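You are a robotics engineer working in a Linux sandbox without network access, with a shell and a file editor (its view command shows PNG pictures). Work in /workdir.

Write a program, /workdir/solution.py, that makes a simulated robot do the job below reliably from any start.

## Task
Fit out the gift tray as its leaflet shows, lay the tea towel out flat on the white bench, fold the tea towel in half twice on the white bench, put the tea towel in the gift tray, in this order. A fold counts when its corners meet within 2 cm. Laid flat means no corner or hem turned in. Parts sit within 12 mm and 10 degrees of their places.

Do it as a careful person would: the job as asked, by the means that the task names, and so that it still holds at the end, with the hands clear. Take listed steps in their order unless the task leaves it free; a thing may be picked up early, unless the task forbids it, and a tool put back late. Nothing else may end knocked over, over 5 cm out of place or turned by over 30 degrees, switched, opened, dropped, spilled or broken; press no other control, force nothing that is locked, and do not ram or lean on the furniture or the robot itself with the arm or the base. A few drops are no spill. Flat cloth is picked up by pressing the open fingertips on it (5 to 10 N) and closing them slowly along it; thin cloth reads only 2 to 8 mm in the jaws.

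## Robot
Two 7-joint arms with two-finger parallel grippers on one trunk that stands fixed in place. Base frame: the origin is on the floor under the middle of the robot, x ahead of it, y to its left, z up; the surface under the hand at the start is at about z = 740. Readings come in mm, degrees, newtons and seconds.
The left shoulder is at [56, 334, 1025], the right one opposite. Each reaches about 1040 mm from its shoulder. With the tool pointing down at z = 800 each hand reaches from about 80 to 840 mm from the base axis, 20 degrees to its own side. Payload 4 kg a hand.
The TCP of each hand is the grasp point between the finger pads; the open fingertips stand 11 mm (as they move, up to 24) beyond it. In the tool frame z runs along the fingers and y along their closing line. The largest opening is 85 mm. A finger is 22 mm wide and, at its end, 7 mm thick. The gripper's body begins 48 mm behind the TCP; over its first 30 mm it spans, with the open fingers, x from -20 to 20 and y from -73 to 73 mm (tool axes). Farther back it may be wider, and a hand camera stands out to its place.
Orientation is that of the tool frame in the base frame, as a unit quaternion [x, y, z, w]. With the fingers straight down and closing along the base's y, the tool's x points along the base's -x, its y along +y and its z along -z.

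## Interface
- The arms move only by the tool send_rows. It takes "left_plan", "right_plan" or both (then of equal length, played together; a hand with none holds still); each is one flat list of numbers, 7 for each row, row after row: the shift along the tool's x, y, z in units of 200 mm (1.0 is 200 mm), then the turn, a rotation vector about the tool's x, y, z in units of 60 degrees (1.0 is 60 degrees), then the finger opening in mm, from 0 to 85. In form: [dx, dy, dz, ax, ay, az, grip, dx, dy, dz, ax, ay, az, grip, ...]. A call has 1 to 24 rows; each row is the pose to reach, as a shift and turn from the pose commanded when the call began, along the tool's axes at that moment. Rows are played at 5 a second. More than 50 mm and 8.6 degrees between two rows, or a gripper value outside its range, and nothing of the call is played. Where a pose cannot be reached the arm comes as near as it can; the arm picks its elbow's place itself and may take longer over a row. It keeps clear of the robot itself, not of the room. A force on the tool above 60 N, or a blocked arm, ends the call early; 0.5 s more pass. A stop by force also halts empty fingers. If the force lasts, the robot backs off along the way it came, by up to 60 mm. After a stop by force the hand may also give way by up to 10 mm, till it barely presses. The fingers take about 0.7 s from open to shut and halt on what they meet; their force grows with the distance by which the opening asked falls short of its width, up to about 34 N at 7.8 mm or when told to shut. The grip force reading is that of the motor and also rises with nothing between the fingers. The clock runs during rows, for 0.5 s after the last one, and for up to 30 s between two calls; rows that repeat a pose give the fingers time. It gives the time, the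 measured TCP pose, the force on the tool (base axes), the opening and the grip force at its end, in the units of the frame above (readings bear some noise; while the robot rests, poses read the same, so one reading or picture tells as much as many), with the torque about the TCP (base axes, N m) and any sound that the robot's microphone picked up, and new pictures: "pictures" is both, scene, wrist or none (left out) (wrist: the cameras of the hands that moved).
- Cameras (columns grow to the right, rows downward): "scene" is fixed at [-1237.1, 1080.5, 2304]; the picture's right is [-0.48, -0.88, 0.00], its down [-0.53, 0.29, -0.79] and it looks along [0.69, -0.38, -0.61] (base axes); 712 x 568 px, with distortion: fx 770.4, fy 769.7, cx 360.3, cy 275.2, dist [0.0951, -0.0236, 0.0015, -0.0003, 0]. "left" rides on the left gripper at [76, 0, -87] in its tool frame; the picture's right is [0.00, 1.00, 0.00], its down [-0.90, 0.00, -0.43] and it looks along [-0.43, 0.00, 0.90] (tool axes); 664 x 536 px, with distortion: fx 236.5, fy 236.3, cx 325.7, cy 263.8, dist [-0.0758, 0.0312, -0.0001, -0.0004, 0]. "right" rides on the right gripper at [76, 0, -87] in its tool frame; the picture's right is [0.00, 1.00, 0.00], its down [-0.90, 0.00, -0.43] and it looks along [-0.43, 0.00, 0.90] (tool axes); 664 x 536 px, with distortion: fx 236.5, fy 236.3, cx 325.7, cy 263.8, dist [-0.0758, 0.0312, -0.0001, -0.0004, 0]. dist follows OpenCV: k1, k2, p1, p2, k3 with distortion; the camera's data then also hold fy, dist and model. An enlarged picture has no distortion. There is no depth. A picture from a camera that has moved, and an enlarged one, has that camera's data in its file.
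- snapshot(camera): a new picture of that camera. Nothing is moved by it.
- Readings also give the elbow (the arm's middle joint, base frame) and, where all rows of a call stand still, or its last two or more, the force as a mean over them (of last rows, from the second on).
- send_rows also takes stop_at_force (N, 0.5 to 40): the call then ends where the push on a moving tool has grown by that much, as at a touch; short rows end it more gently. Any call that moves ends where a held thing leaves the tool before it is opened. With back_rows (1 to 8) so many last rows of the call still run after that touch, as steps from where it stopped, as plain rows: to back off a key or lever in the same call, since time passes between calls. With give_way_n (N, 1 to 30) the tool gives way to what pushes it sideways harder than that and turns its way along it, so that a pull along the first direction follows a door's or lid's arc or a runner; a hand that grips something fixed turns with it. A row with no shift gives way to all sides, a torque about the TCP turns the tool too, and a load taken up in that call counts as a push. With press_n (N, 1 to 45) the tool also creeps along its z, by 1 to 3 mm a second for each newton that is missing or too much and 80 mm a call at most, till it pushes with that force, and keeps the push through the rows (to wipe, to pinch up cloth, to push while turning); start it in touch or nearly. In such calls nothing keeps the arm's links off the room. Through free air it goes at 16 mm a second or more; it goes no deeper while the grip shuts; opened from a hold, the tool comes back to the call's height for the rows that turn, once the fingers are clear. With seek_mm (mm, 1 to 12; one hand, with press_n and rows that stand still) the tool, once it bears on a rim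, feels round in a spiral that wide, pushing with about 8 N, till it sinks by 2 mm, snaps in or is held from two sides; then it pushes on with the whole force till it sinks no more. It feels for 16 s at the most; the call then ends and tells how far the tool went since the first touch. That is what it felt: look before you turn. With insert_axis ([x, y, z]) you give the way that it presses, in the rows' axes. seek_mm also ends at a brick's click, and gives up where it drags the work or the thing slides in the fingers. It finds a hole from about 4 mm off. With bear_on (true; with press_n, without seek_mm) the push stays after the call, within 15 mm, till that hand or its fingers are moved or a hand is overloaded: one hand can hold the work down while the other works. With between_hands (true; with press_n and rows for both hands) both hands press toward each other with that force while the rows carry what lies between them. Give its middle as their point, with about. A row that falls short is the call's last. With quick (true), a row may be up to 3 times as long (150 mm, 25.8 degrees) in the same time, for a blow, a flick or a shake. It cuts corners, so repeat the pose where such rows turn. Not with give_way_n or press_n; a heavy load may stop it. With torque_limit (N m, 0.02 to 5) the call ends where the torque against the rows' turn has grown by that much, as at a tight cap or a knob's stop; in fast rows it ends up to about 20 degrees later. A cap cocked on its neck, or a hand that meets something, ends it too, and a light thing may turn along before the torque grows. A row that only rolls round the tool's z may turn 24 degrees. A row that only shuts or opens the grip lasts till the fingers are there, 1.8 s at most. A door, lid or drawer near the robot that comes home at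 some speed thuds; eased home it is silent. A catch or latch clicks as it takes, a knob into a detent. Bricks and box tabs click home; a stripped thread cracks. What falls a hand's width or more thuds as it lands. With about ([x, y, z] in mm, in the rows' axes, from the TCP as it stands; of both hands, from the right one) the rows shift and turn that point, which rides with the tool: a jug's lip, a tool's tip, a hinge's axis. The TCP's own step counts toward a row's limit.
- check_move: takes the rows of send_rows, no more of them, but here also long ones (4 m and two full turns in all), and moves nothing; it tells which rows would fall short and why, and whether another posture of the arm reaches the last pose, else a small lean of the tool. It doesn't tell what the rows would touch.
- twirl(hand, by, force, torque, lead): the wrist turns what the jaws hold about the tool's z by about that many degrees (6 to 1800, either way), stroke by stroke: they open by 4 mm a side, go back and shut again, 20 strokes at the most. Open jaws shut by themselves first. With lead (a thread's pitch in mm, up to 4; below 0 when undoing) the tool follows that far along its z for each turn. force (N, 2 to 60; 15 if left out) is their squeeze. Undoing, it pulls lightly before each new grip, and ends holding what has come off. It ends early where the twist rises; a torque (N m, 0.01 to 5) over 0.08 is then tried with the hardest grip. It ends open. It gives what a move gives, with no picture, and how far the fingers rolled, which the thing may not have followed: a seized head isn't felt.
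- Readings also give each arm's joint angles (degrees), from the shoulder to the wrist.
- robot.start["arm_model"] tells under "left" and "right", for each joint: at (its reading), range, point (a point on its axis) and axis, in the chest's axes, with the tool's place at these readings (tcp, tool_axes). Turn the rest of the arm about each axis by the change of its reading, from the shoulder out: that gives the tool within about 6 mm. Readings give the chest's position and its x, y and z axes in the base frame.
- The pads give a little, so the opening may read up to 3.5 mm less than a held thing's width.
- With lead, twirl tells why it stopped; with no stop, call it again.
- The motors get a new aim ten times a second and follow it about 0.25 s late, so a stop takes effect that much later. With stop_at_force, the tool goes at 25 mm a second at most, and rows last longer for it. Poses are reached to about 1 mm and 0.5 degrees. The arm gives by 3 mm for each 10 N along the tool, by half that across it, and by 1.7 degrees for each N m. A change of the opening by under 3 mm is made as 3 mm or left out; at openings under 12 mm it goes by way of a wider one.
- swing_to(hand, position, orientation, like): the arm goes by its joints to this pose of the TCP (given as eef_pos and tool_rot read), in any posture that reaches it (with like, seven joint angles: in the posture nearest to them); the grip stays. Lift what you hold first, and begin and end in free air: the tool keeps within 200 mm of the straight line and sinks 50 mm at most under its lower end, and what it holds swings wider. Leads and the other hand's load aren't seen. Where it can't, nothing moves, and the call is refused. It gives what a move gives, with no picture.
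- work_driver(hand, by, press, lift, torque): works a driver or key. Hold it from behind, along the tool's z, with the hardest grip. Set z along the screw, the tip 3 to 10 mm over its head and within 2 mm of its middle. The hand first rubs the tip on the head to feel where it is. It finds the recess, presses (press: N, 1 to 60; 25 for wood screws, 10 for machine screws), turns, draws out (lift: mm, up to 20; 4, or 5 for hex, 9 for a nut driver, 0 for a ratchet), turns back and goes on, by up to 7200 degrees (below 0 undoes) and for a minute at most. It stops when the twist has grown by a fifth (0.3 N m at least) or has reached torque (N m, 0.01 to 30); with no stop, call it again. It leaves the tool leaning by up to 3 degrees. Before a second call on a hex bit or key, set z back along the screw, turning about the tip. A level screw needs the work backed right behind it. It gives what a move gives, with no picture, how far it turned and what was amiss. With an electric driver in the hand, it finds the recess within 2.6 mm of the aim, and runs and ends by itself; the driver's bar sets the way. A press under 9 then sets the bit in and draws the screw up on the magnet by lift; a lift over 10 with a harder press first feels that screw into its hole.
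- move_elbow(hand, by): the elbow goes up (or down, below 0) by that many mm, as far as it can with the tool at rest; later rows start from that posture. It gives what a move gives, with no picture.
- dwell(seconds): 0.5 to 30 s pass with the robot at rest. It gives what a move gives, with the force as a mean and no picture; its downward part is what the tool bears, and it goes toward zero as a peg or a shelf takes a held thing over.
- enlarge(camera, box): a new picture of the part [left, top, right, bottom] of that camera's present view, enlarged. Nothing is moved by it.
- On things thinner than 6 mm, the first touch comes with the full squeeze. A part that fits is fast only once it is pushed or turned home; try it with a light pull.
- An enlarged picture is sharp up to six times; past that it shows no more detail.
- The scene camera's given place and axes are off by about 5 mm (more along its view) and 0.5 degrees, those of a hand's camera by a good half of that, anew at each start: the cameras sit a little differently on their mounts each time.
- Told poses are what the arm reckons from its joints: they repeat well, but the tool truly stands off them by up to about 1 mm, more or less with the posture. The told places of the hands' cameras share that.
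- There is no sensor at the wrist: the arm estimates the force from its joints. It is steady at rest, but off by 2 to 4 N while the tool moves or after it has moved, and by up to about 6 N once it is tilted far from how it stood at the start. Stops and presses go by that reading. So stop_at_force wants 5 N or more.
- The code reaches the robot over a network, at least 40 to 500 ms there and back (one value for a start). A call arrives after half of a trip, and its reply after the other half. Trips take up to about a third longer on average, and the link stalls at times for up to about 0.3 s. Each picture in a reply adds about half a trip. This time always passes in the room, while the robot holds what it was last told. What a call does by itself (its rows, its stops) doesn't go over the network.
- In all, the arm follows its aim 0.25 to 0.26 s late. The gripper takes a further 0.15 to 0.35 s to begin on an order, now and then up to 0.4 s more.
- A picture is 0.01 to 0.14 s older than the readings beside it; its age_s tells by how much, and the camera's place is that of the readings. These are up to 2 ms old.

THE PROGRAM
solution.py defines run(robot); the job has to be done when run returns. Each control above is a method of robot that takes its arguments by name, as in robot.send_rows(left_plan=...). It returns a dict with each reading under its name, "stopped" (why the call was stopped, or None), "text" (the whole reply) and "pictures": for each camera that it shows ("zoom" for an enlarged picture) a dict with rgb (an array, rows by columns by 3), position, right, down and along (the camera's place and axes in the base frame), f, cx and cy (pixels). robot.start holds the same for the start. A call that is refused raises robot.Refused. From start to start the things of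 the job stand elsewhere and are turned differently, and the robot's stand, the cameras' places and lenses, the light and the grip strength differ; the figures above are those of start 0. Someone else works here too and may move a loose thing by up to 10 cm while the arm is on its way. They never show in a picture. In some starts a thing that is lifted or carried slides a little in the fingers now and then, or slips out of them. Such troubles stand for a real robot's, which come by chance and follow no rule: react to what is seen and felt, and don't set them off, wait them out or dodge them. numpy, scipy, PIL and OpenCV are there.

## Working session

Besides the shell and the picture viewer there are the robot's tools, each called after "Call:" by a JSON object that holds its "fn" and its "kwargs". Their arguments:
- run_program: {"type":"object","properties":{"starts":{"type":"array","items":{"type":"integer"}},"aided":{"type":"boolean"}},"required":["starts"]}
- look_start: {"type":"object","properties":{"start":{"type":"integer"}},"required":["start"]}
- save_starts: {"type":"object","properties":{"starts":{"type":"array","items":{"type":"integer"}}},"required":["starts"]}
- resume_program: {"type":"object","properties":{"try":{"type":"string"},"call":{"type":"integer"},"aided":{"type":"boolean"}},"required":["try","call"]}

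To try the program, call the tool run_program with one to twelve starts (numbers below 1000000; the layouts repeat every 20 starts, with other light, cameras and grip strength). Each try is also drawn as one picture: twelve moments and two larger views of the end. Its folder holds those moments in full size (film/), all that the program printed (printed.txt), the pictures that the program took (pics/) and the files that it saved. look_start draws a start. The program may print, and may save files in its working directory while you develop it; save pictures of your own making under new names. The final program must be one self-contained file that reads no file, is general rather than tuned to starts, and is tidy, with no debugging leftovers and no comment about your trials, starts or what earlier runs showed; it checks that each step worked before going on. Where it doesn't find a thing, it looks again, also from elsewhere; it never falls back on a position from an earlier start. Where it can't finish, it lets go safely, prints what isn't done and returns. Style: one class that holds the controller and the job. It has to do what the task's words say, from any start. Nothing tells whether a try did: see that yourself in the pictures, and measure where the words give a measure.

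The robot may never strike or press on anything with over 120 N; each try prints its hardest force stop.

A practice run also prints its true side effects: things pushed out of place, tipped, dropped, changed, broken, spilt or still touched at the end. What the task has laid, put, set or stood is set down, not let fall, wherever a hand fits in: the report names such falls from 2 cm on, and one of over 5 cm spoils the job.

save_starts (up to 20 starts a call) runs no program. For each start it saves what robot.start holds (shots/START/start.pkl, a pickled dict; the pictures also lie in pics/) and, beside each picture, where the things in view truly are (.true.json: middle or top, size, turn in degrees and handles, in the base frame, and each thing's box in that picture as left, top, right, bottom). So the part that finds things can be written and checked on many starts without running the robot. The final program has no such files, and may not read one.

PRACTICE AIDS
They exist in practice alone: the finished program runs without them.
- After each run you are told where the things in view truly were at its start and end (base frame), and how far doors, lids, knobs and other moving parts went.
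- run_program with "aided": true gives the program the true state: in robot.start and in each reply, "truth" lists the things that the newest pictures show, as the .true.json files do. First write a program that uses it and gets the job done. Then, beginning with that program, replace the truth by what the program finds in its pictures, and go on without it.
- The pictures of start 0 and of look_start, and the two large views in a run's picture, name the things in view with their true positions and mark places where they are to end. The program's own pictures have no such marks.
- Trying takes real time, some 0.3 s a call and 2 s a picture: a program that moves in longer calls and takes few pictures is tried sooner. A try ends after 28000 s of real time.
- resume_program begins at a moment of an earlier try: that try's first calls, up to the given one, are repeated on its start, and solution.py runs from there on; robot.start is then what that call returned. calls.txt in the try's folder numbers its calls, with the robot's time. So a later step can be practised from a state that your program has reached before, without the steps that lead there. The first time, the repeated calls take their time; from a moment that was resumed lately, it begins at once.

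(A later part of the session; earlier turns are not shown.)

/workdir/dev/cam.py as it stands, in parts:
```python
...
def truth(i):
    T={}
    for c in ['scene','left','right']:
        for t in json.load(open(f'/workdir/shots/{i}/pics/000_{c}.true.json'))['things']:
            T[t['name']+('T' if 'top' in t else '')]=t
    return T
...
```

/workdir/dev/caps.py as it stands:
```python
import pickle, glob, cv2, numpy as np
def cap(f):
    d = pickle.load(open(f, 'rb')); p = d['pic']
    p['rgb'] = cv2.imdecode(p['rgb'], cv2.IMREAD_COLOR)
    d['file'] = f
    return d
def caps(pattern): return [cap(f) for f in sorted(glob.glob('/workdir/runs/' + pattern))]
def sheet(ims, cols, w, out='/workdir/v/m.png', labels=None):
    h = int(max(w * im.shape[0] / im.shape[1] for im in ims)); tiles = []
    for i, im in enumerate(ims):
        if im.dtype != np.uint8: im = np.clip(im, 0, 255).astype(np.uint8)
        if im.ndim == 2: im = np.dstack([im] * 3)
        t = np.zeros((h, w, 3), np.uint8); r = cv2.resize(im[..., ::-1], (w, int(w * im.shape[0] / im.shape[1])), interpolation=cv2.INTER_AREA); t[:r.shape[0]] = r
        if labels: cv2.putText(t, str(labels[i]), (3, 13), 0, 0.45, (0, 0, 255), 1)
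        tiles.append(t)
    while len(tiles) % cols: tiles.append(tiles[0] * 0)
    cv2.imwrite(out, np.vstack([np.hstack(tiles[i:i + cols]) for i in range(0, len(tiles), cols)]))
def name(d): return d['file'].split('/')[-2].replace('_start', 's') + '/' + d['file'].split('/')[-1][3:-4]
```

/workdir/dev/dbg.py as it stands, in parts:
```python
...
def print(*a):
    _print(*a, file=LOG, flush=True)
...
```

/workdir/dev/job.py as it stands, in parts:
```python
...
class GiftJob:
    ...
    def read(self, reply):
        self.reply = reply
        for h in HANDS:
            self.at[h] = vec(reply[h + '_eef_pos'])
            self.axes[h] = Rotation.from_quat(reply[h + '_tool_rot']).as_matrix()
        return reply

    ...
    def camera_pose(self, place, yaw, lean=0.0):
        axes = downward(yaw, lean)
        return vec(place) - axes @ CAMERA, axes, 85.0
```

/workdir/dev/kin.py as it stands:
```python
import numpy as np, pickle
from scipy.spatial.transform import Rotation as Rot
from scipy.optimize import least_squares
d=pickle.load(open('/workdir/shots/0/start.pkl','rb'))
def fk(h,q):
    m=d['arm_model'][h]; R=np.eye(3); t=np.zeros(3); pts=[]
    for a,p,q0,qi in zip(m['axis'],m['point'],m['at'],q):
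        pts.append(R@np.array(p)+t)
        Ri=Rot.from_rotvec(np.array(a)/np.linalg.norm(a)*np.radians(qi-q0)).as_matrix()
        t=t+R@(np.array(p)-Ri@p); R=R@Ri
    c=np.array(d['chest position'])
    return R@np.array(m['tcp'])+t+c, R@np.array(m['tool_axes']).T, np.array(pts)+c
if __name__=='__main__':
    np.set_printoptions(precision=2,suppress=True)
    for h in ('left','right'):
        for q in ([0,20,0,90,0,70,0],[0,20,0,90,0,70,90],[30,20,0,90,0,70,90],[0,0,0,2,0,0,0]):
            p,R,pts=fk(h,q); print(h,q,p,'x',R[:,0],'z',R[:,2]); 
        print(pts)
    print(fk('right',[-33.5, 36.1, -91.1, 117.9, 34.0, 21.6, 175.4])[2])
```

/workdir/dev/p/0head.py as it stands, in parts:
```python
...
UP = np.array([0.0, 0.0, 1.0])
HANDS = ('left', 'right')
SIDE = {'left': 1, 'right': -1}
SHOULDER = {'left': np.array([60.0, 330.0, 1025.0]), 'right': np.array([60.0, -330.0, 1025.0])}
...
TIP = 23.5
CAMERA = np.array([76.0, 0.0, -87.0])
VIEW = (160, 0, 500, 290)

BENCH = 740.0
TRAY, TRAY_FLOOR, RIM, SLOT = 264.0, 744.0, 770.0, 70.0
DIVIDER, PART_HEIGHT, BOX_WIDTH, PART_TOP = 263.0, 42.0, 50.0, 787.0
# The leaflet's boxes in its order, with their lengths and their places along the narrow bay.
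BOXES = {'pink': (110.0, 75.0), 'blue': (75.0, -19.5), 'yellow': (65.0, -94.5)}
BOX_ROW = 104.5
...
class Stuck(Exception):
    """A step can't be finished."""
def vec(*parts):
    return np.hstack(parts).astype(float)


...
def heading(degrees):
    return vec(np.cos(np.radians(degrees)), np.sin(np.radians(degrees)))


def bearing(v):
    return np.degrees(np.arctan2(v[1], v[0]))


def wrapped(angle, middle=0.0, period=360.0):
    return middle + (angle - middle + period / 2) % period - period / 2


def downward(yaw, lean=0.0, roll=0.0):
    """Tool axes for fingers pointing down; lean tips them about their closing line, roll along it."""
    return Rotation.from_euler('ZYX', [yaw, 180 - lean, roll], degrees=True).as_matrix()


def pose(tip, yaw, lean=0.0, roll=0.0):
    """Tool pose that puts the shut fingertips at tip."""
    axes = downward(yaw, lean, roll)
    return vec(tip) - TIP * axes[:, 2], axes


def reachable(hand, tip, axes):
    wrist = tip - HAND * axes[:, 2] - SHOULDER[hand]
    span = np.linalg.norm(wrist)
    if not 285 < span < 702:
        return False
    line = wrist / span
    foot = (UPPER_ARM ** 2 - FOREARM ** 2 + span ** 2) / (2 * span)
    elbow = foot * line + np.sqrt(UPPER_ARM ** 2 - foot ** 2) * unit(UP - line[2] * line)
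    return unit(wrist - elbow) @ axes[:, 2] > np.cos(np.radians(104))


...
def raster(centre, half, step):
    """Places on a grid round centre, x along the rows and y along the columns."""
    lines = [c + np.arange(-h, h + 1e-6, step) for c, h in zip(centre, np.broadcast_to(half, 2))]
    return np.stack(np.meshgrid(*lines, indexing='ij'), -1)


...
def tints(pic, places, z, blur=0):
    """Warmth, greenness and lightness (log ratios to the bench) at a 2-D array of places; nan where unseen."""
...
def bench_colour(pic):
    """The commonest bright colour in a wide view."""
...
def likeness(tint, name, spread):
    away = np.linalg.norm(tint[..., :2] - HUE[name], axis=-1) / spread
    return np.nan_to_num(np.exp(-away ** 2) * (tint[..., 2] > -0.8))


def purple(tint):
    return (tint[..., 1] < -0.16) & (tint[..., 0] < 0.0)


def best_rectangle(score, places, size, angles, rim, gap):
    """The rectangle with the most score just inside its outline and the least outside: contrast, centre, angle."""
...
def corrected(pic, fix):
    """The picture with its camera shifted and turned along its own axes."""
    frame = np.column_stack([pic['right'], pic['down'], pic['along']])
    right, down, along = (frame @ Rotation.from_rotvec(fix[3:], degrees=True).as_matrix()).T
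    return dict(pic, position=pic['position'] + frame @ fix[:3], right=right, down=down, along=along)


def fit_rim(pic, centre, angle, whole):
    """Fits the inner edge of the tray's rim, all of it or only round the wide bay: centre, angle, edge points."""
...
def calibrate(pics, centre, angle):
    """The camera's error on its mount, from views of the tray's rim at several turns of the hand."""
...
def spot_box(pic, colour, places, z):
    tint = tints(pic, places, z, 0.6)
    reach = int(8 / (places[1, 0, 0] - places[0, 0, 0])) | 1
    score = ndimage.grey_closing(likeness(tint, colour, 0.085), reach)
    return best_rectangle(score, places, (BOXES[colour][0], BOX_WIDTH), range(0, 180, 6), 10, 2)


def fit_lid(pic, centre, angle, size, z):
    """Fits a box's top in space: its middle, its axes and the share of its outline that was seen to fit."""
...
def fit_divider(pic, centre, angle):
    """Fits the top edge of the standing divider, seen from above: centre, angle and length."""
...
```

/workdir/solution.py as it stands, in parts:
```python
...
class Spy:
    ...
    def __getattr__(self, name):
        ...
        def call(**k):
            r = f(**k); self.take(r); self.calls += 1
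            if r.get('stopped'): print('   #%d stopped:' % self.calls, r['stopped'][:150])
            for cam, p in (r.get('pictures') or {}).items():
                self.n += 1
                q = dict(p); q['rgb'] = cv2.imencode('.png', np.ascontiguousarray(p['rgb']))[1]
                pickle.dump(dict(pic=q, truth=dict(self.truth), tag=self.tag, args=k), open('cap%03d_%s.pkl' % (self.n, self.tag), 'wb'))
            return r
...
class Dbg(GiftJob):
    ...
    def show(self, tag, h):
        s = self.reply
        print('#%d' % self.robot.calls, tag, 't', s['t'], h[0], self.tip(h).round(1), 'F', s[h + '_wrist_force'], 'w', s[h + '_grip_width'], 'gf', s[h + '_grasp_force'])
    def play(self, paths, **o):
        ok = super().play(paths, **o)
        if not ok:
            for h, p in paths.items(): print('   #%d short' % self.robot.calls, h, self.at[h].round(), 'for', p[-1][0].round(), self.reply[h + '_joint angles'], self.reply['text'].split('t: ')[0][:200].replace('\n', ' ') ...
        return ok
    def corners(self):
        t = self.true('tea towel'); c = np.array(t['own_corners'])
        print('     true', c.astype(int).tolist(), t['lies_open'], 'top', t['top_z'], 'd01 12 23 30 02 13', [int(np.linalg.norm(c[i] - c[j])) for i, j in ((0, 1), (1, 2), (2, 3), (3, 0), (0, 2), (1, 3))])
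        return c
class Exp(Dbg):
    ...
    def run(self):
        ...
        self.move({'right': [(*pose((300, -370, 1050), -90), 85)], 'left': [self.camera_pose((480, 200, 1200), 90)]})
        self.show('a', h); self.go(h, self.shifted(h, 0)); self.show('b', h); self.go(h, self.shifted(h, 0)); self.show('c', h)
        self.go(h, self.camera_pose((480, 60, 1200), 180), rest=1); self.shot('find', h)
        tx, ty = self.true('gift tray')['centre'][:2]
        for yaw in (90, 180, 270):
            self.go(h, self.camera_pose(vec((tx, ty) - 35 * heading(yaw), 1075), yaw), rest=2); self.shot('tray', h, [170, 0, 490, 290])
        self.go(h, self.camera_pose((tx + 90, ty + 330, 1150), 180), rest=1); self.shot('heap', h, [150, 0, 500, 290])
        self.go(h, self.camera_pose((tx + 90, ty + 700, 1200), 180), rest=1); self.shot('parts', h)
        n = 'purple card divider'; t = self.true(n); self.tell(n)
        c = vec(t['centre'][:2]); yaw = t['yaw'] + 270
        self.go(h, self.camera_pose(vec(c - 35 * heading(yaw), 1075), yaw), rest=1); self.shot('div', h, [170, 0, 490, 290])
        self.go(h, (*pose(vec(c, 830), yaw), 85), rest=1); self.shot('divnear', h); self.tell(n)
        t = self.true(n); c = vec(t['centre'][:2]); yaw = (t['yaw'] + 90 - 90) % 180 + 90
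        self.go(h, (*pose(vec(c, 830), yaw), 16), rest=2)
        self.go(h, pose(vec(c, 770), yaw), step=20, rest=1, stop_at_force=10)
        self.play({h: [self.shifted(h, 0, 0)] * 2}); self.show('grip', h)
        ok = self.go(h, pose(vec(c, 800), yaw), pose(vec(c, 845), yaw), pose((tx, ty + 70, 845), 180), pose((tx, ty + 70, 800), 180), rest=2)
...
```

View /workdir/v/m.png

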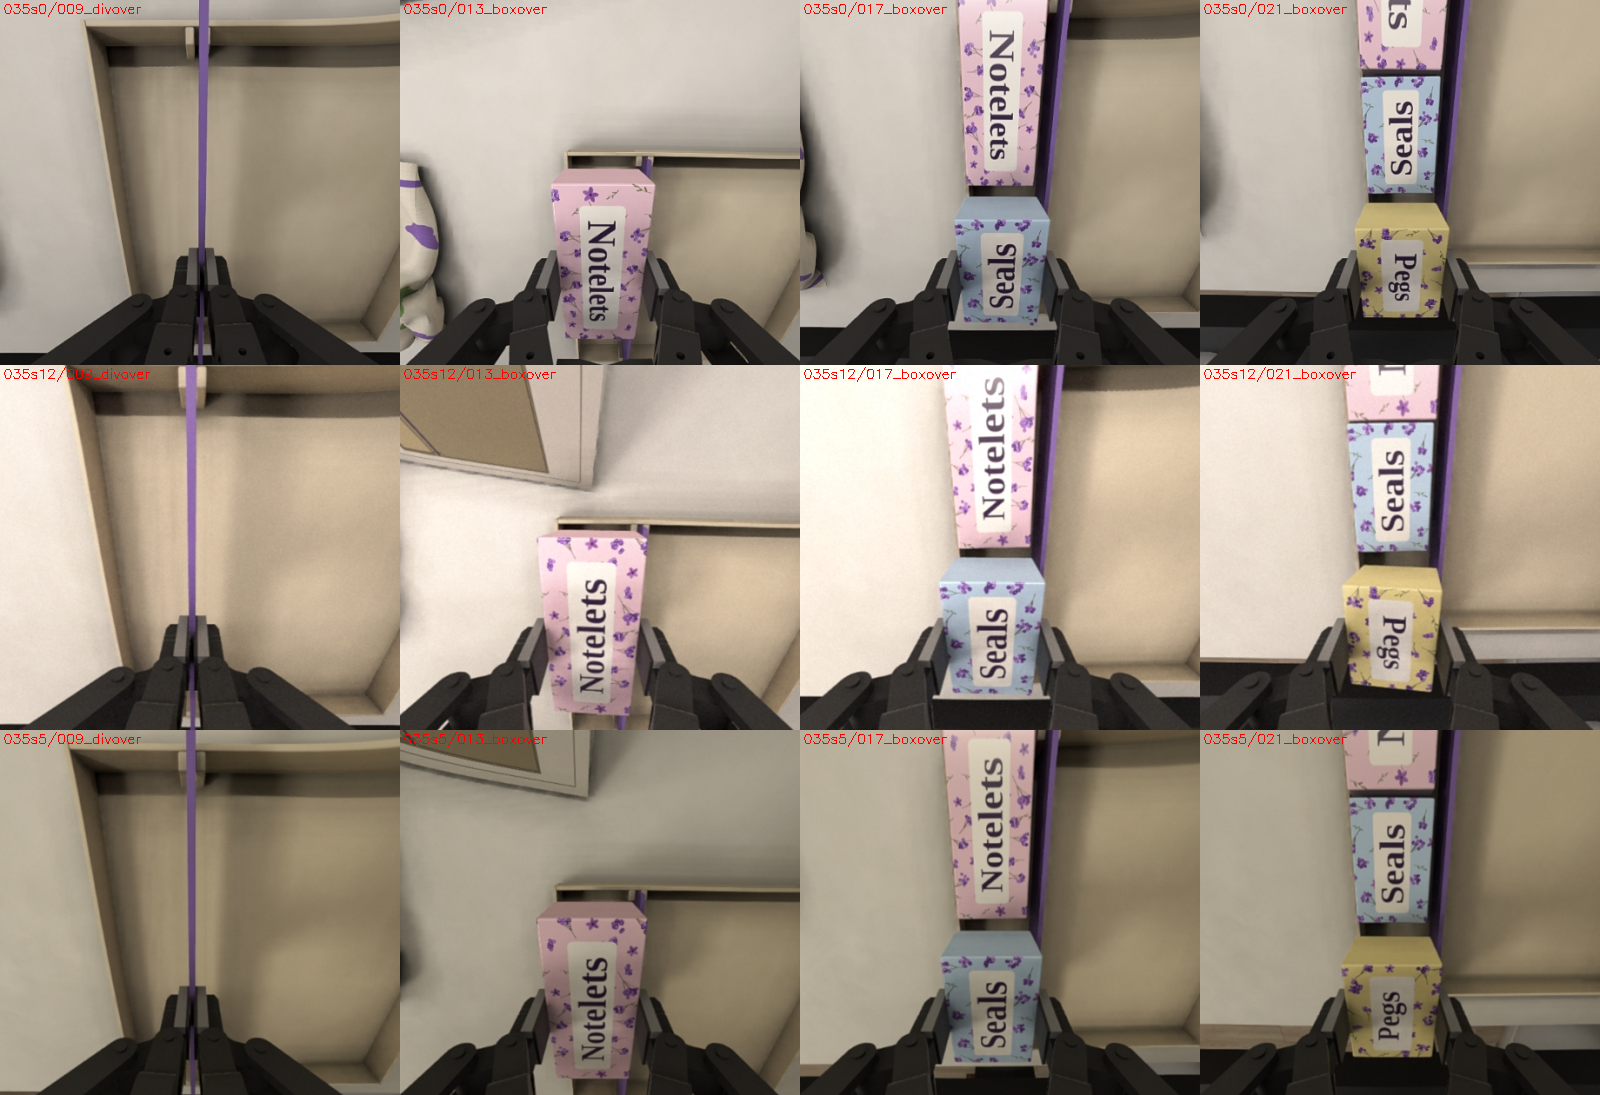

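```bash
cd /workdir/dev; cat > t5.py <<'E'
from caps import *
exec(open('p/0head.py').read())
np.set_printoptions(precision=1,suppress=True,linewidth=250)
N={'pink':'pink notelet box','blue':'blue seal box','yellow':'yellow peg box'}
def ang(a): return round((a+90)%180-90,1)
for s in (0,1,5,12,18):
    ov=caps(f'035_start{s}/cap*parts*'); w=bench_colour(ov[0]['pic'])
    tx,ty=ov[0]['truth']['gift tray']['centre'][:2]; out=[]
    VIEW=(160,0,500,290)
    fix,c,a,n=calibrate([dict(x['pic'],white=w) for x in caps(f'035_start{s}/cap*tray*')],vec(tx+9,ty-8),2)
    VIEW=(160,0,500,430)
    for d,(col,n) in zip(caps(f'035_start{s}/cap*boxover.pkl'),N.items()):
        t=d['truth'][n]; q=corrected(dict(d['pic'],white=w),fix)
        for dx in (0,4):
            m,ax,good=fit_lid(q,vec(tx+BOXES[col][1]+dx,ty+104),0,(BOXES[col][0],50),842)
            out.append('%s a%s t%d/%d %.1f'%(m-21*ax[:,2]-t['centre'],ang(bearing(ax[:,0])-t['yaw']-90),np.degrees(np.arccos(ax[2,2])),t['tilt'],good))
    print(s,' | '.join(out))
E
python3 t5.py
```

```text
0 [4.6 0.7 0.4] a0.6 t4/1 0.8 | [10.8  0.7 -1.1] a-1.0 t2/1 0.9 | [-2.8  0.8 -1.8] a-0.0 t0/1 0.8 | [5.9 1.5 1.9] a-1.1 t13/1 0.8 | [-4.4  0.7 -2.4] a-0.3 t5/0 0.8 | [-2.1  0.6 -1.9] a-0.2 t0/0 0.8
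1 [8.1 0.7 0.8] a-1.7 t0/6 0.9 | [8.3 0.9 0.9] a-1.9 t0/6 0.8 | [0.1 2.5 6.8] a1.6 t1/8 0.0 | [-2.6  0.3 -2.6] a0.3 t5/8 0.9 | [-4.8 -0.2 -2.7] a-0.6 t2/1 0.7 | [-4.  -0.1 -1.9] a-0.5 t3/1 0.6
5 [-1.9 -0.8 -1.1] a-0.4 t2/0 1.0 | [ 4.3 -0.3  0.8] a-1.1 t4/0 0.9 | [-7.8  0.5 -1.7] a-0.3 t1/0 0.8 | [8.5 0.9 0. ] a-1.4 t7/0 0.9 | [-7.3  0.5 -3.1] a0.1 t2/0 0.6 | [-3.3 -0.2 -1.6] a1.7 t3/0 0.8
12 [-0.8 -1.2 -0.5] a-0.3 t7/6 0.9 | [ 4.2 -1.6 -1.1] a-0.5 t7/6 0.8 | [-5.7  0.5 -0.7] a-1.4 t4/0 0.0 | [5.3 0.3 1.3] a-1.0 t12/0 0.0 | [-4.7 -0.9 -1.9] a-0.9 t6/8 0.0 | [-5.9 -0.5 -1.6] a-1.1 t6/8 0.6
18 [-0.3  0.6 -1.6] a-0.4 t0/0 0.9 | [ 8.2 -0.4 -1.9] a-0.2 t2/0 0.0 | [-1.1  0.6 -1.5] a-0.4 t1/0 0.7 | [-1.3  0.5 -1.9] a-0.3 t0/0 0.8 | [-1.1  1.  -0.2] a-0.8 t1/0 0.7 | [12.  -0.8 -2.1] a0.9 t8/0 0.7
```

```bash
cd /workdir/dev; cat > p/1move.py <<'E'


class GiftJob:
    """Controls the two arms and does the job."""

    def __init__(self, robot):
        self.robot = robot
        self.at, self.axes, self.white = {}, {}, {}
        self.read(robot.start)
        self.grip = {hand: min(85.0, self.width(hand)) for hand in HANDS}
        self.fix = {hand: np.zeros(6) for hand in HANDS}
        self.tray, self.skew = None, 0.0

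    # Moving

    def read(self, reply):
        self.reply = reply
        for hand in HANDS:
            self.at[hand] = vec(reply[hand + '_eef_pos'])
            self.axes[hand] = Rotation.from_quat(reply[hand + '_tool_rot']).as_matrix()
        return reply

    def tip(self, hand):
        return self.at[hand] + TIP * self.axes[hand][:, 2]

    def width(self, hand):
        return self.reply[hand + '_grip_width']

    def shifted(self, hand, shift, grip=None):
        return self.at[hand] + shift, self.axes[hand], self.grip[hand] if grip is None else grip

    def play(self, paths, **options):
        """Sends rows of (position, axes, opening) for each hand; tells whether all of them were played."""
        count = max(len(path) for path in paths.values())
        paths = {hand: list(path) + [path[-1]] * (count - len(path)) for hand, path in paths.items()}
        for first in range(0, count, 24):
            plans = {}
            for hand, path in paths.items():
                rows, back = [], self.axes[hand].T
                for at, axes, grip in path[first:first + 24]:
                    turn = Rotation.from_matrix(back @ axes).as_rotvec(degrees=True)
                    rows += [*(back @ (at - self.at[hand]) / 200), *(turn / 60), grip]
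                    self.grip[hand] = grip
                plans[hand + '_plan'] = [float(value) for value in rows]
            if self.read(self.robot.send_rows(pictures='none', **plans, **options))['stopped']:
                return False
            last = min(first + 23, count - 1)
            if 'press_n' not in options and any(np.linalg.norm(self.at[h] - paths[h][last][0]) > 8 for h in paths):
                return False
        return True

    def move(self, ways, step=42.0, rest=0, **options):
        """Moves the hands together along straight lines through their (position, axes[, opening]) waypoints."""
        paths = {hand: [] for hand in ways}
        now = {hand: self.shifted(hand, 0) for hand in ways}
        for k in range(max(len(way) for way in ways.values())):
            goal = {hand: (*way[min(k, len(way) - 1)], now[hand][2])[:3] for hand, way in ways.items()}
            turns = {hand: Rotation.from_matrix(now[hand][1].T @ goal[hand][1]).as_rotvec() for hand in ways}
            count = 1 + int(max(max(np.linalg.norm(goal[hand][0] - now[hand][0]) / step,
                                    np.degrees(np.linalg.norm(turns[hand])) / 7.5) for hand in ways))
            for hand in ways:
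                at, axes, _ = now[hand]
                paths[hand] += [(at + s * (goal[hand][0] - at), axes @ Rotation.from_rotvec(s * turns[hand]).as_matrix(),
                                 goal[hand][2]) for s in np.linspace(0, 1, count + 1)[1:]]
            now = goal
        return self.play({hand: path + path[-1:] * rest for hand, path in paths.items()}, **options)

    def go(self, hand, *waypoints, **options):
        return self.move({hand: waypoints}, **options)

    def swing(self, hand, at, axes):
        """Goes to a pose by the joints, into the posture with the elbow up."""
        turn = wrapped(180 - bearing(axes[:, 1]) - 90 + bearing(at - SHOULDER[hand]))
        try:
            self.read(self.robot.swing_to(hand=hand, position=at.tolist(), like=[0, 20, 0, 90, 0, 70, float(turn)],
                                          orientation=Rotation.from_matrix(axes).as_quat().tolist()))
        except self.robot.Refused:
            return self.go(hand, (at, axes))
        return np.linalg.norm(self.at[hand] - at) < 8

    def let_go(self, hand, opening):
        self.go(hand, *[self.shifted(hand, 0, opening)] * 2, self.shifted(hand, 80 * UP))

    # Looking

    def picture(self, hand, box=None):
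        reply = self.robot.enlarge(camera=hand, box=list(box)) if box else self.robot.snapshot(camera=hand)
        pic = corrected(reply['pictures']['zoom' if box else hand], self.fix[hand])
        if hand not in self.white:
            self.white[hand] = bench_colour(pic)
        return dict(pic, white=self.white[hand])

    def view(self, place, z, yaw=180, box=None):
        """Takes a picture with the left hand's camera above place."""
        goal = camera_pose(place, z, yaw)
        if self.tip('left')[2] < min(z - 130, 880):
            self.go('left', self.shifted('left', UP * (min(z - 110, 900) - self.tip('left')[2])))
        if not self.go('left', (*goal, 85), rest=1) and z > 1000:
            self.swing('left', *goal)
        return self.picture('left', box)
E
cat > p/2tray.py <<'E'

    # The tray and its parts

    def in_tray(self, x, y, z):
        return vec(self.tray + x * heading(self.skew) + y * heading(self.skew + 90), z)

    def survey(self):
        """Finds the tray, and with it the error of the left hand's camera."""
        self.move({hand: [self.shifted(hand, vec(min(0, 430 - self.at[hand][0]), 0, max(0, 1080 - self.at[hand][2])))]
                   for hand in HANDS})
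        self.swing('right', *PARKED['right'])
        self.swing('left', *camera_pose((480, 150), 1200, 180))
        self.search_tray()
        views = [self.view(self.tray - 35 * heading(yaw), 1075, yaw, VIEW) for yaw in (90, 180, 270)]
        fix, centre, angle, count = calibrate(views, self.tray, self.skew)
        if count > 35:
            self.fix['left'], self.tray, self.skew = fix, centre, angle

    def search_tray(self):
        for place in ((480, 60), (520, -120), (450, 300)):
            pic, places = self.view(place, 1200), raster((450, place[1] - 50), (300, 450), 4)
            contrast, centre, angle = best_rectangle(likeness(tints(pic, places, RIM - 10, 0.8), 'tray', 0.06), places,
                                                     (TRAY + 6, TRAY + 6), range(-40, 45, 5), 30, 8)
            if contrast > 0.22:
                self.tray, self.skew = centre, angle
                return
        raise Stuck("the gift tray wasn't found")

    def rim_seen(self, pic):
        """Measures the tray anew; tells whether it is in the picture."""
        centre, angle, points = fit_rim(pic, self.tray, self.skew, False)
        seen = np.bincount(points[:, 2].astype(int) % 2, minlength=2).min() > 2
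        if seen:
            self.tray, self.skew = centre, angle
        return seen

    def view_tray(self):
        for yaw in (180, 150, 210):
            pic = self.view(self.in_tray(30, 40, 0)[:2], 1075, yaw + self.skew, VIEW)
            if self.rim_seen(pic):
                return pic
            self.search_tray()
        raise Stuck("the gift tray's rim can't be measured")

    def overviews(self, z):
        """Wide pictures of the bench, the parts' side first, each with the places in it that a hand can get at."""
        for dx, dy in ((90, 700), (40, 250), (10, 560), (130, 820), (60, 0)):
            place = self.tray + (dx, dy)
            yield self.view(place, 1200), raster((self.tray[0] + 50, place[1]), (270, 390), 3)

    def carry(self, z, x, y):
        """Lifts the left hand's load to z and takes it over that place of the tray; tells whether it is still held."""
        here, goal = self.tip('left'), self.in_tray(x, y, z)
        way = [self.shifted('left', UP * 25), self.shifted('left', UP * (z - here[2]))]
        if here[0] > goal[0] + 40 and here[1] > goal[1] + 300:
            way.append(pose((goal[0] + 40, here[1] - 60, z), 180 + self.skew))
        return self.go('left', *way, pose(goal, 180 + self.skew), rest=1) and self.width('left') > 1

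    def find_divider(self):
        for pic, places in self.overviews(PART_TOP - 7):
            contrast, centre, angle = best_rectangle(purple(tints(pic, places, PART_TOP - 7, 0.6)), places, (255, 8),
                                                     range(-90, 90, 3), 10, 10)
            for _ in range(2 * (contrast > 0.45)):
                pic = self.view(centre - 35 * heading(180 + angle), 1075, 180 + angle, VIEW)
                guess, (centre, angle, length) = centre, fit_divider(pic, centre, angle)
                if abs(length - DIVIDER) < 10 and np.linalg.norm(centre - guess) < 15:
                    return centre, wrapped(angle, 0, 180)
        raise Stuck("the divider wasn't found standing")

    def take(self, top, axes, depth, opening, thickness):
        """Grips the thing whose top has that middle; tells whether it is in the fingers."""
        grasp = top + (depth - TIP) * axes[:, 2]
        self.go('left', (grasp - 45 * axes[:, 2], axes, opening), rest=2)
        if self.go('left', (grasp, axes), step=15, rest=1, stop_at_force=12):
            self.play({'left': [self.shifted('left', 0, max(0, thickness - 10))] * 3})
            if abs(self.width('left') - thickness) < 2.5:
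                return True
        self.let_go('left', opening)
        return False

    def divider_seated(self):
        slot = self.in_tray(0, SLOT, 0)[:2]
        centre, angle, length = fit_divider(self.view_tray(), slot, self.skew)
        return length > 230 and abs((centre - slot) @ heading(self.skew + 90)) < 6 and abs(angle - self.skew) < 3

    def seat_divider(self):
        """Presses the divider down lightly and jiggles it till it slides into its slots."""
        yaw = 180 + self.skew
        self.go('left', pose(self.in_tray(0, SLOT, 800), yaw), rest=2)
        middle, k = pose(self.in_tray(0, SLOT, 800), yaw)[0], np.arange(10)
        self.play({'left': [self.shifted('left', 0)] * 6}, press_n=6)
        for size in (1, 1.7, 2.4, 3, 3, 4, 5, 6):
            if self.tip('left')[2] < 775 or self.width('left') < 1:
                break
            k += 10
            waves = size * np.sin(2 * np.pi * k[:, None] / (10, 6, 14))
            self.play({'left': [(vec(middle[:2] + wave[:2], self.at['left'][2]), downward(yaw + 0.3 * wave[2]), 0)
                                for wave in waves]}, press_n=6)
        self.play({'left': [self.shifted('left', 0)] * 4}, press_n=10)

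    def fit_in_divider(self):
        for _ in range(5):
            centre, angle = self.find_divider()
            if not self.take(vec(centre, PART_TOP), downward(180 + angle), 17, 16, 3):
                continue
            if self.carry(850, 0, SLOT):
                self.rim_seen(self.picture('left', WIDE))
                self.seat_divider()
            self.let_go('left', 16)
            if self.divider_seated():
                return
        raise Stuck("the divider isn't in its slots")

    def measure_box(self, colour, centre, angle):
        """Looks closely at a box: the middle and the axes of its lid, or None."""
        best = (0.0, None)
        for turn in (0, 25, -25):
            yaw = wrapped(angle + turn, 180, 180)
            pic = self.view(centre + turn * heading(yaw + 90), 960, yaw, CLOSE)
            contrast, centre, angle = spot_box(pic, colour, raster(centre, 130, 2), PART_TOP)
            if contrast < 0.3 and turn:
                break
            middle, axes, share = fit_lid(pic, centre, angle, (BOXES[colour][0], BOX_WIDTH), PART_TOP)
            if contrast > 0.3 and share > best[0] and axes[2, 2] > 0.9:
                best = (share, (middle, axes))
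            if best[0] > 0.75:
                break
        return best[1]

    def find_box(self, colour):
        for pic, places in self.overviews(PART_TOP):
            contrast, centre, angle = spot_box(pic, colour, places, PART_TOP)
            lid = contrast > 0.22 and self.measure_box(colour, centre, angle)
            if lid:
                return lid
        raise Stuck(f"the {colour} box wasn't found")

    def box_seated(self, colour):
        length, place, _ = BOXES[colour]
        pic = self.view_tray()
        goal = self.in_tray(place, BOX_ROW, PART_TOP)
        contrast, centre, angle = spot_box(pic, colour, raster(goal[:2], 110, 2), PART_TOP)
        middle, axes, _ = fit_lid(pic, centre, angle, (length, BOX_WIDTH), PART_TOP)
        return contrast > 0.25 and np.linalg.norm(middle[:2] - goal[:2]) < 9 and abs(wrapped(angle - self.skew, 0, 180)) < 8

    def lower_box(self, colour):
        """Lowers the held box where the bay has most room for it and slides it to its place."""
        _, place, entry = BOXES[colour]
        yaw = 180 + self.skew
        for dx, dy in ((0, 0), (-4, -1), (4, -1), (0, -3), (-8, 0), (8, 0)):
            self.go('left', pose(self.in_tray(entry[0] + dx, entry[1] + dy, 822), yaw), rest=1)
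            if self.go('left', pose(self.in_tray(entry[0] + dx, entry[1] + dy, 788), yaw), step=12, stop_at_force=12):
                return self.go('left', pose(self.in_tray(entry[0] + dx, BOX_ROW, 788), yaw),
                               pose(self.in_tray(place, BOX_ROW, 788), yaw), step=10)
            self.go('left', self.shifted('left', UP * (825 - self.tip('left')[2])))
        self.go('left', pose(self.in_tray(0, -40, 830), yaw))
        self.go('left', pose(self.in_tray(0, -40, 774), yaw), step=12, stop_at_force=12)

    def fit_in_box(self, colour):
        for _ in range(6):
            middle, lid = self.find_box(colour)
            yaw = wrapped(bearing(lid[:, 0]), 180, 180)
            lean = np.degrees(np.arcsin(-lid[:2, 2] @ heading(yaw)))
            if not self.take(middle, downward(yaw, -np.clip(lean, -10, 10)), 13, 62, BOX_WIDTH):
                continue
            if self.carry(855, *BOXES[colour][2]):
                self.rim_seen(self.picture('left', WIDE))
                self.lower_box(colour)
            self.let_go('left', 56)
            if self.box_seated(colour):
                return
        raise Stuck(f"the {colour} box isn't in its place")
E
python3 - <<'E'
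s=open('p/0head.py').read()
s=s.replace("VIEW = (160, 0, 500, 290)\n","VIEW, WIDE, CLOSE = (160, 0, 500, 290), (90, 0, 560, 290), (190, 20, 470, 290)\n")
s=s.replace("""# The leaflet's boxes in its order, with their lengths and their places along the narrow bay.
BOXES = {'pink': (110.0, 75.0), 'blue': (75.0, -19.5), 'yellow': (65.0, -94.5)}""","""# The leaflet's boxes in its order: length, place along the narrow bay, and where the bay has room to lower it.
BOXES = {'pink': (110.0, 76.0, (55.0, 102.5)), 'blue': (75.0, -17.5, (-40.0, 102.5)), 'yellow': (65.0, -92.0, (-90.0, 104.0))}""")
s=s.replace('''def reachable(hand''','''def camera_pose(place, z, yaw):
    return vec(place, z) - downward(yaw) @ CAMERA, downward(yaw)


PARKED = {'left': pose((350, 680, 1050), 180), 'right': pose((280, -400, 1060), 180)}


def reachable(hand''')
open('p/0head.py','w').write(s)
exec(s)
print(downward(180).round(2), downward(180,10).round(2), downward(90).round(2), bearing(downward(180)[:,1]), bearing(downward(90)[:,1]),sep='\n')
E
```

```text
[[ 1. -0. -0.]
 [-0. -1.  0.]
 [-0.  0. -1.]]
[[ 0.98 -0.   -0.17]
 [-0.   -1.    0.  ]
 [-0.17  0.   -0.98]]
[[-0. -1.  0.]
 [-1.  0.  0.]
 [-0.  0. -1.]]
-90.00000000000001
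180.0
```

```bash
cd /workdir/dev; python3 - <<'E'
from kin import *
for h in ('left','right'):
    for q in ([0,20,0,90,0,70,0],[0,20,0,90,0,70,40],[30,20,0,90,0,70,0]):
        p,R,_=fk(h,q); print(h,q,p.round(),'yaw',np.degrees(np.arctan2(R[1,1],R[0,1])).round()-90)
print(d['arm_model']['left']['range'])
E
sed -i 's/turn = wrapped(180 - bearing(axes\[:, 1\]) - 90 + bearing(at - SHOULDER\[hand\]))/turn = wrapped(bearing(axes[:, 0]) - bearing(at - SHOULDER[hand]))/' p/1move.py
```

```text
left [0, 20, 0, 90, 0, 70, 0] [ 499.  329. 1003.] yaw -180.0
left [0, 20, 0, 90, 0, 70, 40] [ 499.  329. 1003.] yaw -220.0
left [30, 20, 0, 90, 0, 70, 0] [ 440.  109. 1003.] yaw -210.0
right [0, 20, 0, 90, 0, 70, 0] [ 499. -328. 1003.] yaw -180.0
right [0, 20, 0, 90, 0, 70, 40] [ 499. -329. 1003.] yaw -140.0
right [30, 20, 0, 90, 0, 70, 0] [ 440. -109. 1003.] yaw -150.0
[[-175.0, 175.0], [-126.0, 126.0], [-175.0, 175.0], [2.0, 145.0], [-175.0, 175.0], [-117.0, 117.0], [-175.0, 175.0]]
```

```bash
cd /workdir/dev; python3 - <<'E'
s=open('p/1move.py').read()
s=s.replace("turn = wrapped(bearing(axes[:, 0]) - bearing(at - SHOULDER[hand]))","turn = SIDE[hand] * wrapped(bearing(at - SHOULDER[hand]) - bearing(axes[:, 0]))")
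open('p/1move.py','w').write(s)
s=open('p/2tray.py').read()
s=s.replace("""downward(yaw, -np.clip(lean, -10, 10))""","""downward(yaw, np.clip(lean, -8, 8) * (abs(lean) > 3.5))""")
open('p/2tray.py','w').write(s)
E
cat > dbg.py <<'E'

import pickle, time, sys
np.set_printoptions(precision=1, suppress=True, linewidth=200)
LOG = open('log.txt', 'w')
_print = print
def print(*a):
    _print(*a, file=LOG, flush=True)
SHORT = {'purple card divider': 'div', 'pink notelet box': 'pink', 'blue seal box': 'blue', 'yellow peg box': 'yellow', 'gift tray': 'tray', 'tea towel': 'towel', 'gift set leaflet': 'leaflet', 'gift parts board': 'board'}
class Spy:
    def __init__(self, robot):
        self.r = robot; self.start = robot.start; self.Refused = robot.Refused; self.truth = {}; self.n = 0; self.tag = ''; self.calls = 0; self.job = None; self.t = 0
        self.take(robot.start)
    def take(self, r):
        self.t = r.get('t', self.t)
        for t in r.get('truth') or []:
            if 'centre' in t:
                o = self.truth.get(t['name'])
                if o and t['name'] != 'tea towel' and (np.linalg.norm(np.subtract(o['centre'], t['centre'])) > 2.5 or abs(o['tilt'] - t['tilt']) > 2):
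                    print('      [%s %s y%d t%d]' % (SHORT.get(t['name']), np.array(t['centre'], int), t['yaw'], t['tilt']))
                self.truth[t['name']] = t
    def __getattr__(self, name):
        f = getattr(self.r, name)
        def call(**k):
            try: r = f(**k)
            except self.Refused as e:
                print('   refused', name, str(e)[:200]); raise
            self.take(r); self.calls += 1
            if r.get('stopped'): print('   #%d stopped:' % self.calls, r['stopped'][:110])
            for cam, p in (r.get('pictures') or {}).items():
                self.n += 1
                q = dict(p); q['rgb'] = cv2.imencode('.jpg', np.ascontiguousarray(p['rgb']), [cv2.IMWRITE_JPEG_QUALITY, 98, cv2.IMWRITE_JPEG_SAMPLING_FACTOR, cv2.IMWRITE_JPEG_SAMPLING_FACTOR_444])[1]
                keep = {a: b for a, b in vars(self.job).items() if a not in ('robot', 'reply')}
                pickle.dump(dict(pic=q, truth=dict(self.truth), tag=self.tag, args=k, job=keep, call=self.calls), open('cap%03d_%s.pkl' % (self.n, self.tag), 'wb'))
            return r
        return call
def brief(x):
    if isinstance(x, (tuple, list)): return '(' + ' '.join(brief(y) for y in x) + ')'
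    if isinstance(x, dict): return '{..}' if 'rgb' in x or len(x) > 4 else '{' + ' '.join('%s:%s' % (k[0], brief(v)) for k, v in x.items()) + '}'
    if isinstance(x, np.ndarray): return str(x) if x.size < 5 else 'R(y%.1f t%.0f)' % (bearing(x[:, 0]), np.degrees(np.arccos(min(1, abs(x[2, 2]))))) if x.shape == (3, 3) else str(x.round().astype(int).tolist()) if x.size <= 12 else 'arr'
    if isinstance(x, (float, np.floating)): return '%.1f' % x
    return str(x)[:60]
class Dbg(GiftJob):
    def __init__(self, robot):
        super().__init__(Spy(robot)); self.robot.job = self
    def true(self, name): return self.robot.truth.get(name)
    def picture(self, hand, box=None):
        f = sys._getframe(1)
        while f.f_code.co_name in ('view', '<listcomp>', 'traced', 'overviews'): f = f.f_back
        self.robot.tag = f.f_code.co_name.replace('_', '')
        return super().picture(hand, box)
    def scene(self, tag):
        self.robot.tag = tag; self.robot.snapshot(camera='scene')
    def show(self, tag, h):
        s = self.reply
        print('#%d' % self.robot.calls, tag, 't', s['t'], h[0], self.tip(h).round(1), 'F', s[h + '_wrist_force'], 'w', s[h + '_grip_width'], 'gf', s[h + '_grasp_force'])
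    def play(self, paths, **o):
        ok = super().play(paths, **o)
        if not ok and not self.reply['stopped']:
            for h, p in paths.items(): print('   #%d short' % self.robot.calls, h, self.at[h].round(), 'for', p[-1][0].round(), np.round(self.reply[h + '_joint angles']))
        return ok
    def corners(self):
        t = self.true('tea towel')
        if not t: return
        c = np.array(t['own_corners'])
        print('     true', c.astype(int).tolist(), t['lies_open'], 'top', t['top_z'])
        return c
def trace(*names):
    for n in names:
        def make(n):
            f = getattr(Dbg, n)
            def traced(self, *a, **k):
                r = f(self, *a, **k)
                print('#%d t%d' % (self.robot.calls, self.robot.t), n, brief(a)[:110], '->', brief(r)[:150], *(('tray', self.tray, brief(self.skew)) if n in ('rim_seen', 'survey') else ()))
                return r
            setattr(Dbg, n, traced)
        make(n)
E
cat > f2.py <<'E'
trace('survey', 'rim_seen', 'find_divider', 'take', 'carry', 'divider_seated', 'measure_box', 'box_seated', 'lower_box')
def run(robot):
    j = Dbg(robot)
    try:
        j.survey(); print('   true tray', j.true('gift tray')['centre'])
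        j.fit_in_divider()
        for c in BOXES: j.fit_in_box(c)
    except Stuck as e: print('STUCK', e)
    tr = j.true('gift tray')
    print('END t', j.robot.t, tr['yaw'], *[(SHORT[n], (np.array(j.true(n)['centre']) - tr['centre']).astype(int).tolist(), j.true(n)['tilt']) for n in list(SHORT)[:4]])
E
cat > mk.sh <<'E'
#!/bin/bash
cd /workdir/dev; cat p/[0-8]*.py dbg.py "$@" > ../solution.py; python3 -c "compile(open('../solution.py').read(),'s','exec')"
E
chmod +x mk.sh; ./mk.sh f2.py; df -h /workdir | tail -1; du -sh ../runs
```

```text
/dev/vda        252G  2.1G   80G   3% /
542M	../runs
```

Call:
{"fn": "run_program", "kwargs": {"starts": [7,6,8,11,13,14], "aided": true}}

```text
start 7: the program ran to its end; ended at 229 s after 98 calls; force stops 0; side effects: none; picture: runs/036_start7/film.png
truly, at the start (base frame, mm): purple card divider middle [385.0, 515.0, 767.0], turned -90.0 degrees; pink notelet box middle [257.0, 634.0, 767.0], turned 38.0 degrees; blue seal box middle [543.0, 641.0, 766.0], turned 116.0 degrees; yellow peg box middle [397.0, 592.0, 767.0], turned -90.0 degrees; tea towel middle [511.0, 217.0, 761.0], its own corners [[491.0, 306.0, 741.0], [403.0, 190.0, 741.0], [574.0, 176.0, 791.0], [546.0, 328.0, 743.0]], 22% lying open; gift tray top [380.0, -162.0, 744.0], turned -90.0 degrees; gift tray middle [380.0, -130.0, 755.0], turned -90.0 degrees; gift set leaflet middle [665.0, 109.0, 873.0], turned -90.0 degrees; gift parts board middle [385.0, 560.0, 748.0], turned -90.0 degrees
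truly, at the end (base frame, mm): purple card divider middle [429.0, 16.0, 765.0], turned -87.0 degrees; pink notelet box middle [469.0, 46.0, 765.0], turned 93.0 degrees; blue seal box middle [543.0, 641.0, 766.0], turned 116.0 degrees; yellow peg box middle [397.0, 592.0, 767.0], turned -90.0 degrees; tea towel middle [512.0, 217.0, 761.0], its own corners [[491.0, 306.0, 741.0], [403.0, 190.0, 741.0], [575.0, 175.0, 790.0], [546.0, 328.0, 744.0]], 22% lying open; white bench top [580.0, 180.0, 740.0], turned -90.0 degrees; gift tray top [434.0, -86.0, 744.0], turned -87.0 degrees; gift tray middle [432.0, -54.0, 755.0], turned -87.0 degrees; gift set leaflet middle [667.0, 110.0, 873.0], turned -89.0 degrees

start 6: the program ran to its end; ended at 192 s after 98 calls; force stops 0; side effects: none; picture: runs/036_start6/film.png
truly, at the start (base frame, mm): purple card divider middle [385.0, 515.0, 767.0], turned -90.0 degrees; pink notelet box middle [256.0, 636.0, 766.0], turned 66.0 degrees; blue seal box middle [500.0, 592.0, 767.0], turned -90.0 degrees; yellow peg box middle [397.0, 592.0, 767.0], turned -90.0 degrees; tea towel middle [479.0, 261.0, 760.0], its own corners [[459.0, 340.0, 741.0], [364.0, 233.0, 741.0], [579.0, 192.0, 757.0], [516.0, 361.0, 741.0]], 24% lying open; white bench top [580.0, 180.0, 740.0], turned -90.0 degrees; gift tray top [380.0, -162.0, 744.0], turned -90.0 degrees; gift tray middle [380.0, -130.0, 755.0], turned -90.0 degrees; gift set leaflet middle [681.0, 163.0, 873.0], turned -74.0 degrees; gift parts board middle [385.0, 560.0, 748.0], turned -90.0 degrees
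truly, at the end (base frame, mm): purple card divider middle [386.0, -64.0, 765.0], turned -91.0 degrees; pink notelet box middle [459.0, -36.0, 765.0], turned 92.0 degrees; blue seal box middle [500.0, 592.0, 767.0], turned -90.0 degrees; yellow peg box middle [397.0, 592.0, 767.0], turned -90.0 degrees; tea towel middle [479.0, 261.0, 760.0], its own corners [[459.0, 340.0, 741.0], [364.0, 233.0, 741.0], [579.0, 192.0, 757.0], [516.0, 361.0, 741.0]], 24% lying open; white bench top [580.0, 180.0, 740.0], turned -90.0 degrees; gift tray top [383.0, -167.0, 744.0], turned -91.0 degrees; gift tray middle [384.0, -135.0, 755.0], turned -91.0 degrees; gift set leaflet middle [681.0, 163.0, 873.0], turned -74.0 degrees

start 8: the program ran to its end; ended at 167 s after 95 calls; force stops 0; side effects: none; picture: runs/036_start8/film.png
truly, at the start (base frame, mm): purple card divider middle [433.0, 514.0, 767.0], turned -84.0 degrees; pink notelet box middle [326.0, 581.0, 767.0], turned -84.0 degrees; blue seal box middle [523.0, 626.0, 767.0], turned 170.0 degrees; yellow peg box middle [437.0, 592.0, 767.0], turned -84.0 degrees; tea towel middle [479.0, 272.0, 762.0], its own corners [[464.0, 355.0, 741.0], [371.0, 254.0, 741.0], [587.0, 214.0, 750.0], [538.0, 391.0, 741.0]], 29% lying open; white bench top [630.0, 180.0, 740.0], turned -90.0 degrees; gift tray top [430.0, -162.0, 744.0], turned -90.0 degrees; gift set leaflet middle [681.0, 237.0, 873.0], turned -87.0 degrees; gift tray middle [430.0, -130.0, 755.0], turned -90.0 degrees; gift parts board middle [428.0, 559.0, 748.0], turned -84.0 degrees
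truly, at the end (base frame, mm): purple card divider middle [431.0, -59.0, 765.0], turned -90.0 degrees; pink notelet box middle [506.0, -23.0, 765.0], turned -89.0 degrees; blue seal box middle [413.0, -32.0, 765.0], turned 90.0 degrees; yellow peg box middle [437.0, 592.0, 767.0], turned -84.0 degrees; tea towel middle [479.0, 272.0, 762.0], its own corners [[464.0, 355.0, 741.0], [371.0, 254.0, 741.0], [587.0, 214.0, 750.0], [538.0, 391.0, 741.0]], 29% lying open; white bench top [630.0, 180.0, 740.0], turned -90.0 degrees; gift tray top [431.0, -161.0, 744.0], turned -90.0 degrees; gift tray middle [431.0, -129.0, 755.0], turned -90.0 degrees; gift set leaflet middle [681.0, 237.0, 873.0], turned -87.0 degrees

start 11: the program ran to its end; ended at 214 s after 119 calls; force stops 0; side effects: none; picture: runs/036_start11/film.png
truly, at the start (base frame, mm): purple card divider middle [498.0, 581.0, 767.0], turned -87.0 degrees; pink notelet box middle [386.0, 673.0, 767.0], turned -22.0 degrees; blue seal box middle [637.0, 655.0, 767.0], turned -112.0 degrees; yellow peg box middle [510.0, 682.0, 767.0], turned 85.0 degrees; tea towel middle [563.0, 305.0, 755.0], its own corners [[542.0, 392.0, 741.0], [435.0, 292.0, 741.0], [684.0, 249.0, 741.0], [631.0, 422.0, 743.0]], 30% lying open; white bench top [680.0, 230.0, 740.0], turned -90.0 degrees; gift tray top [480.0, -112.0, 744.0], turned -90.0 degrees; gift tray middle [480.0, -80.0, 755.0], turned -90.0 degrees; gift set leaflet middle [805.0, 112.0, 873.0], turned -87.0 degrees; gift parts board middle [496.0, 626.0, 748.0], turned -87.0 degrees
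truly, at the end (base frame, mm): purple card divider middle [488.0, 23.0, 761.0], turned 176.0 degrees; pink notelet box middle [567.0, 63.0, 769.0], turned 101.0 degrees; blue seal box middle [637.0, 655.0, 767.0], turned -112.0 degrees; yellow peg box middle [510.0, 682.0, 767.0], turned 85.0 degrees; tea towel middle [563.0, 305.0, 755.0], its own corners [[542.0, 392.0, 741.0], [435.0, 292.0, 741.0], [684.0, 249.0, 741.0], [631.0, 422.0, 743.0]], 30% lying open; white bench top [680.0, 230.0, 740.0], turned -90.0 degrees; gift tray top [529.0, -54.0, 744.0], turned -82.0 degrees; gift tray middle [525.0, -22.0, 755.0], turned -82.0 degrees; gift set leaflet middle [805.0, 112.0, 873.0], turned -87.0 degrees

start 13: the program ran to its end; ended at 195 s after 100 calls; force stops 0; side effects: none; picture: runs/036_start13/film.png
truly, at the start (base frame, mm): purple card divider middle [431.0, 511.0, 767.0], turned -95.0 degrees; pink notelet box middle [330.0, 603.0, 767.0], turned 56.0 degrees; blue seal box middle [547.0, 563.0, 767.0], turned -74.0 degrees; yellow peg box middle [449.0, 586.0, 767.0], turned -95.0 degrees; tea towel middle [495.0, 286.0, 757.0], its own corners [[460.0, 358.0, 741.0], [380.0, 245.0, 741.0], [616.0, 236.0, 741.0], [542.0, 409.0, 742.0]], 30% lying open; white bench top [630.0, 180.0, 740.0], turned -90.0 degrees; gift tray top [430.0, -162.0, 744.0], turned -90.0 degrees; gift tray middle [430.0, -130.0, 755.0], turned -90.0 degrees; gift set leaflet middle [750.0, 177.0, 873.0], turned -82.0 degrees; gift parts board middle [435.0, 555.0, 748.0], turned -95.0 degrees
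truly, at the end (base frame, mm): purple card divider middle [432.0, -149.0, 760.0], turned 4.0 degrees; pink notelet box middle [515.0, -24.0, 776.0], turned 99.0 degrees; blue seal box middle [547.0, 563.0, 767.0], turned -74.0 degrees; yellow peg box middle [449.0, 586.0, 767.0], turned -95.0 degrees; tea towel middle [495.0, 286.0, 757.0], its own corners [[460.0, 358.0, 741.0], [380.0, 245.0, 741.0], [616.0, 236.0, 741.0], [542.0, 409.0, 742.0]], 30% lying open; white bench top [630.0, 180.0, 740.0], turned -90.0 degrees; gift tray top [451.0, -162.0, 744.0], turned -86.0 degrees; gift tray middle [449.0, -130.0, 755.0], turned -86.0 degrees; gift set leaflet middle [750.0, 177.0, 873.0], turned -82.0 degrees

start 14: the program ran to its end; ended at 248 s after 136 calls; force stops 0; side effects: none; picture: runs/036_start14/film.png
truly, at the start (base frame, mm): purple card divider middle [395.0, 527.0, 767.0], turned -89.0 degrees; pink notelet box middle [271.0, 624.0, 767.0], turned -123.0 degrees; blue seal box middle [509.0, 607.0, 767.0], turned -89.0 degrees; yellow peg box middle [419.0, 606.0, 767.0], turned -112.0 degrees; tea towel middle [472.0, 266.0, 755.0], its own corners [[438.0, 342.0, 741.0], [365.0, 222.0, 741.0], [595.0, 228.0, 752.0], [508.0, 380.0, 741.0]], 30% lying open; white bench top [580.0, 180.0, 740.0], turned -90.0 degrees; gift tray top [380.0, -162.0, 744.0], turned -90.0 degrees; gift tray middle [380.0, -130.0, 755.0], turned -90.0 degrees; gift set leaflet middle [685.0, 143.0, 873.0], turned -95.0 degrees; gift parts board middle [394.0, 572.0, 748.0], turned -89.0 degrees
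truly, at the end (base frame, mm): purple card divider middle [473.0, -39.0, 761.0], turned -11.0 degrees; pink notelet box middle [452.0, -115.0, 769.0], turned 96.0 degrees; blue seal box middle [509.0, 607.0, 767.0], turned -89.0 degrees; yellow peg box middle [419.0, 605.0, 767.0], turned -112.0 degrees; tea towel middle [472.0, 266.0, 755.0], its own corners [[438.0, 342.0, 741.0], [365.0, 222.0, 741.0], [601.0, 224.0, 753.0], [508.0, 380.0, 741.0]], 30% lying open; white bench top [580.0, 180.0, 740.0], turned -90.0 degrees; gift tray top [440.0, -170.0, 744.0], turned -90.0 degrees; gift tray middle [440.0, -138.0, 755.0], turned -90.0 degrees; gift set leaflet middle [695.0, 145.0, 873.0], turned -93.0 degrees
```

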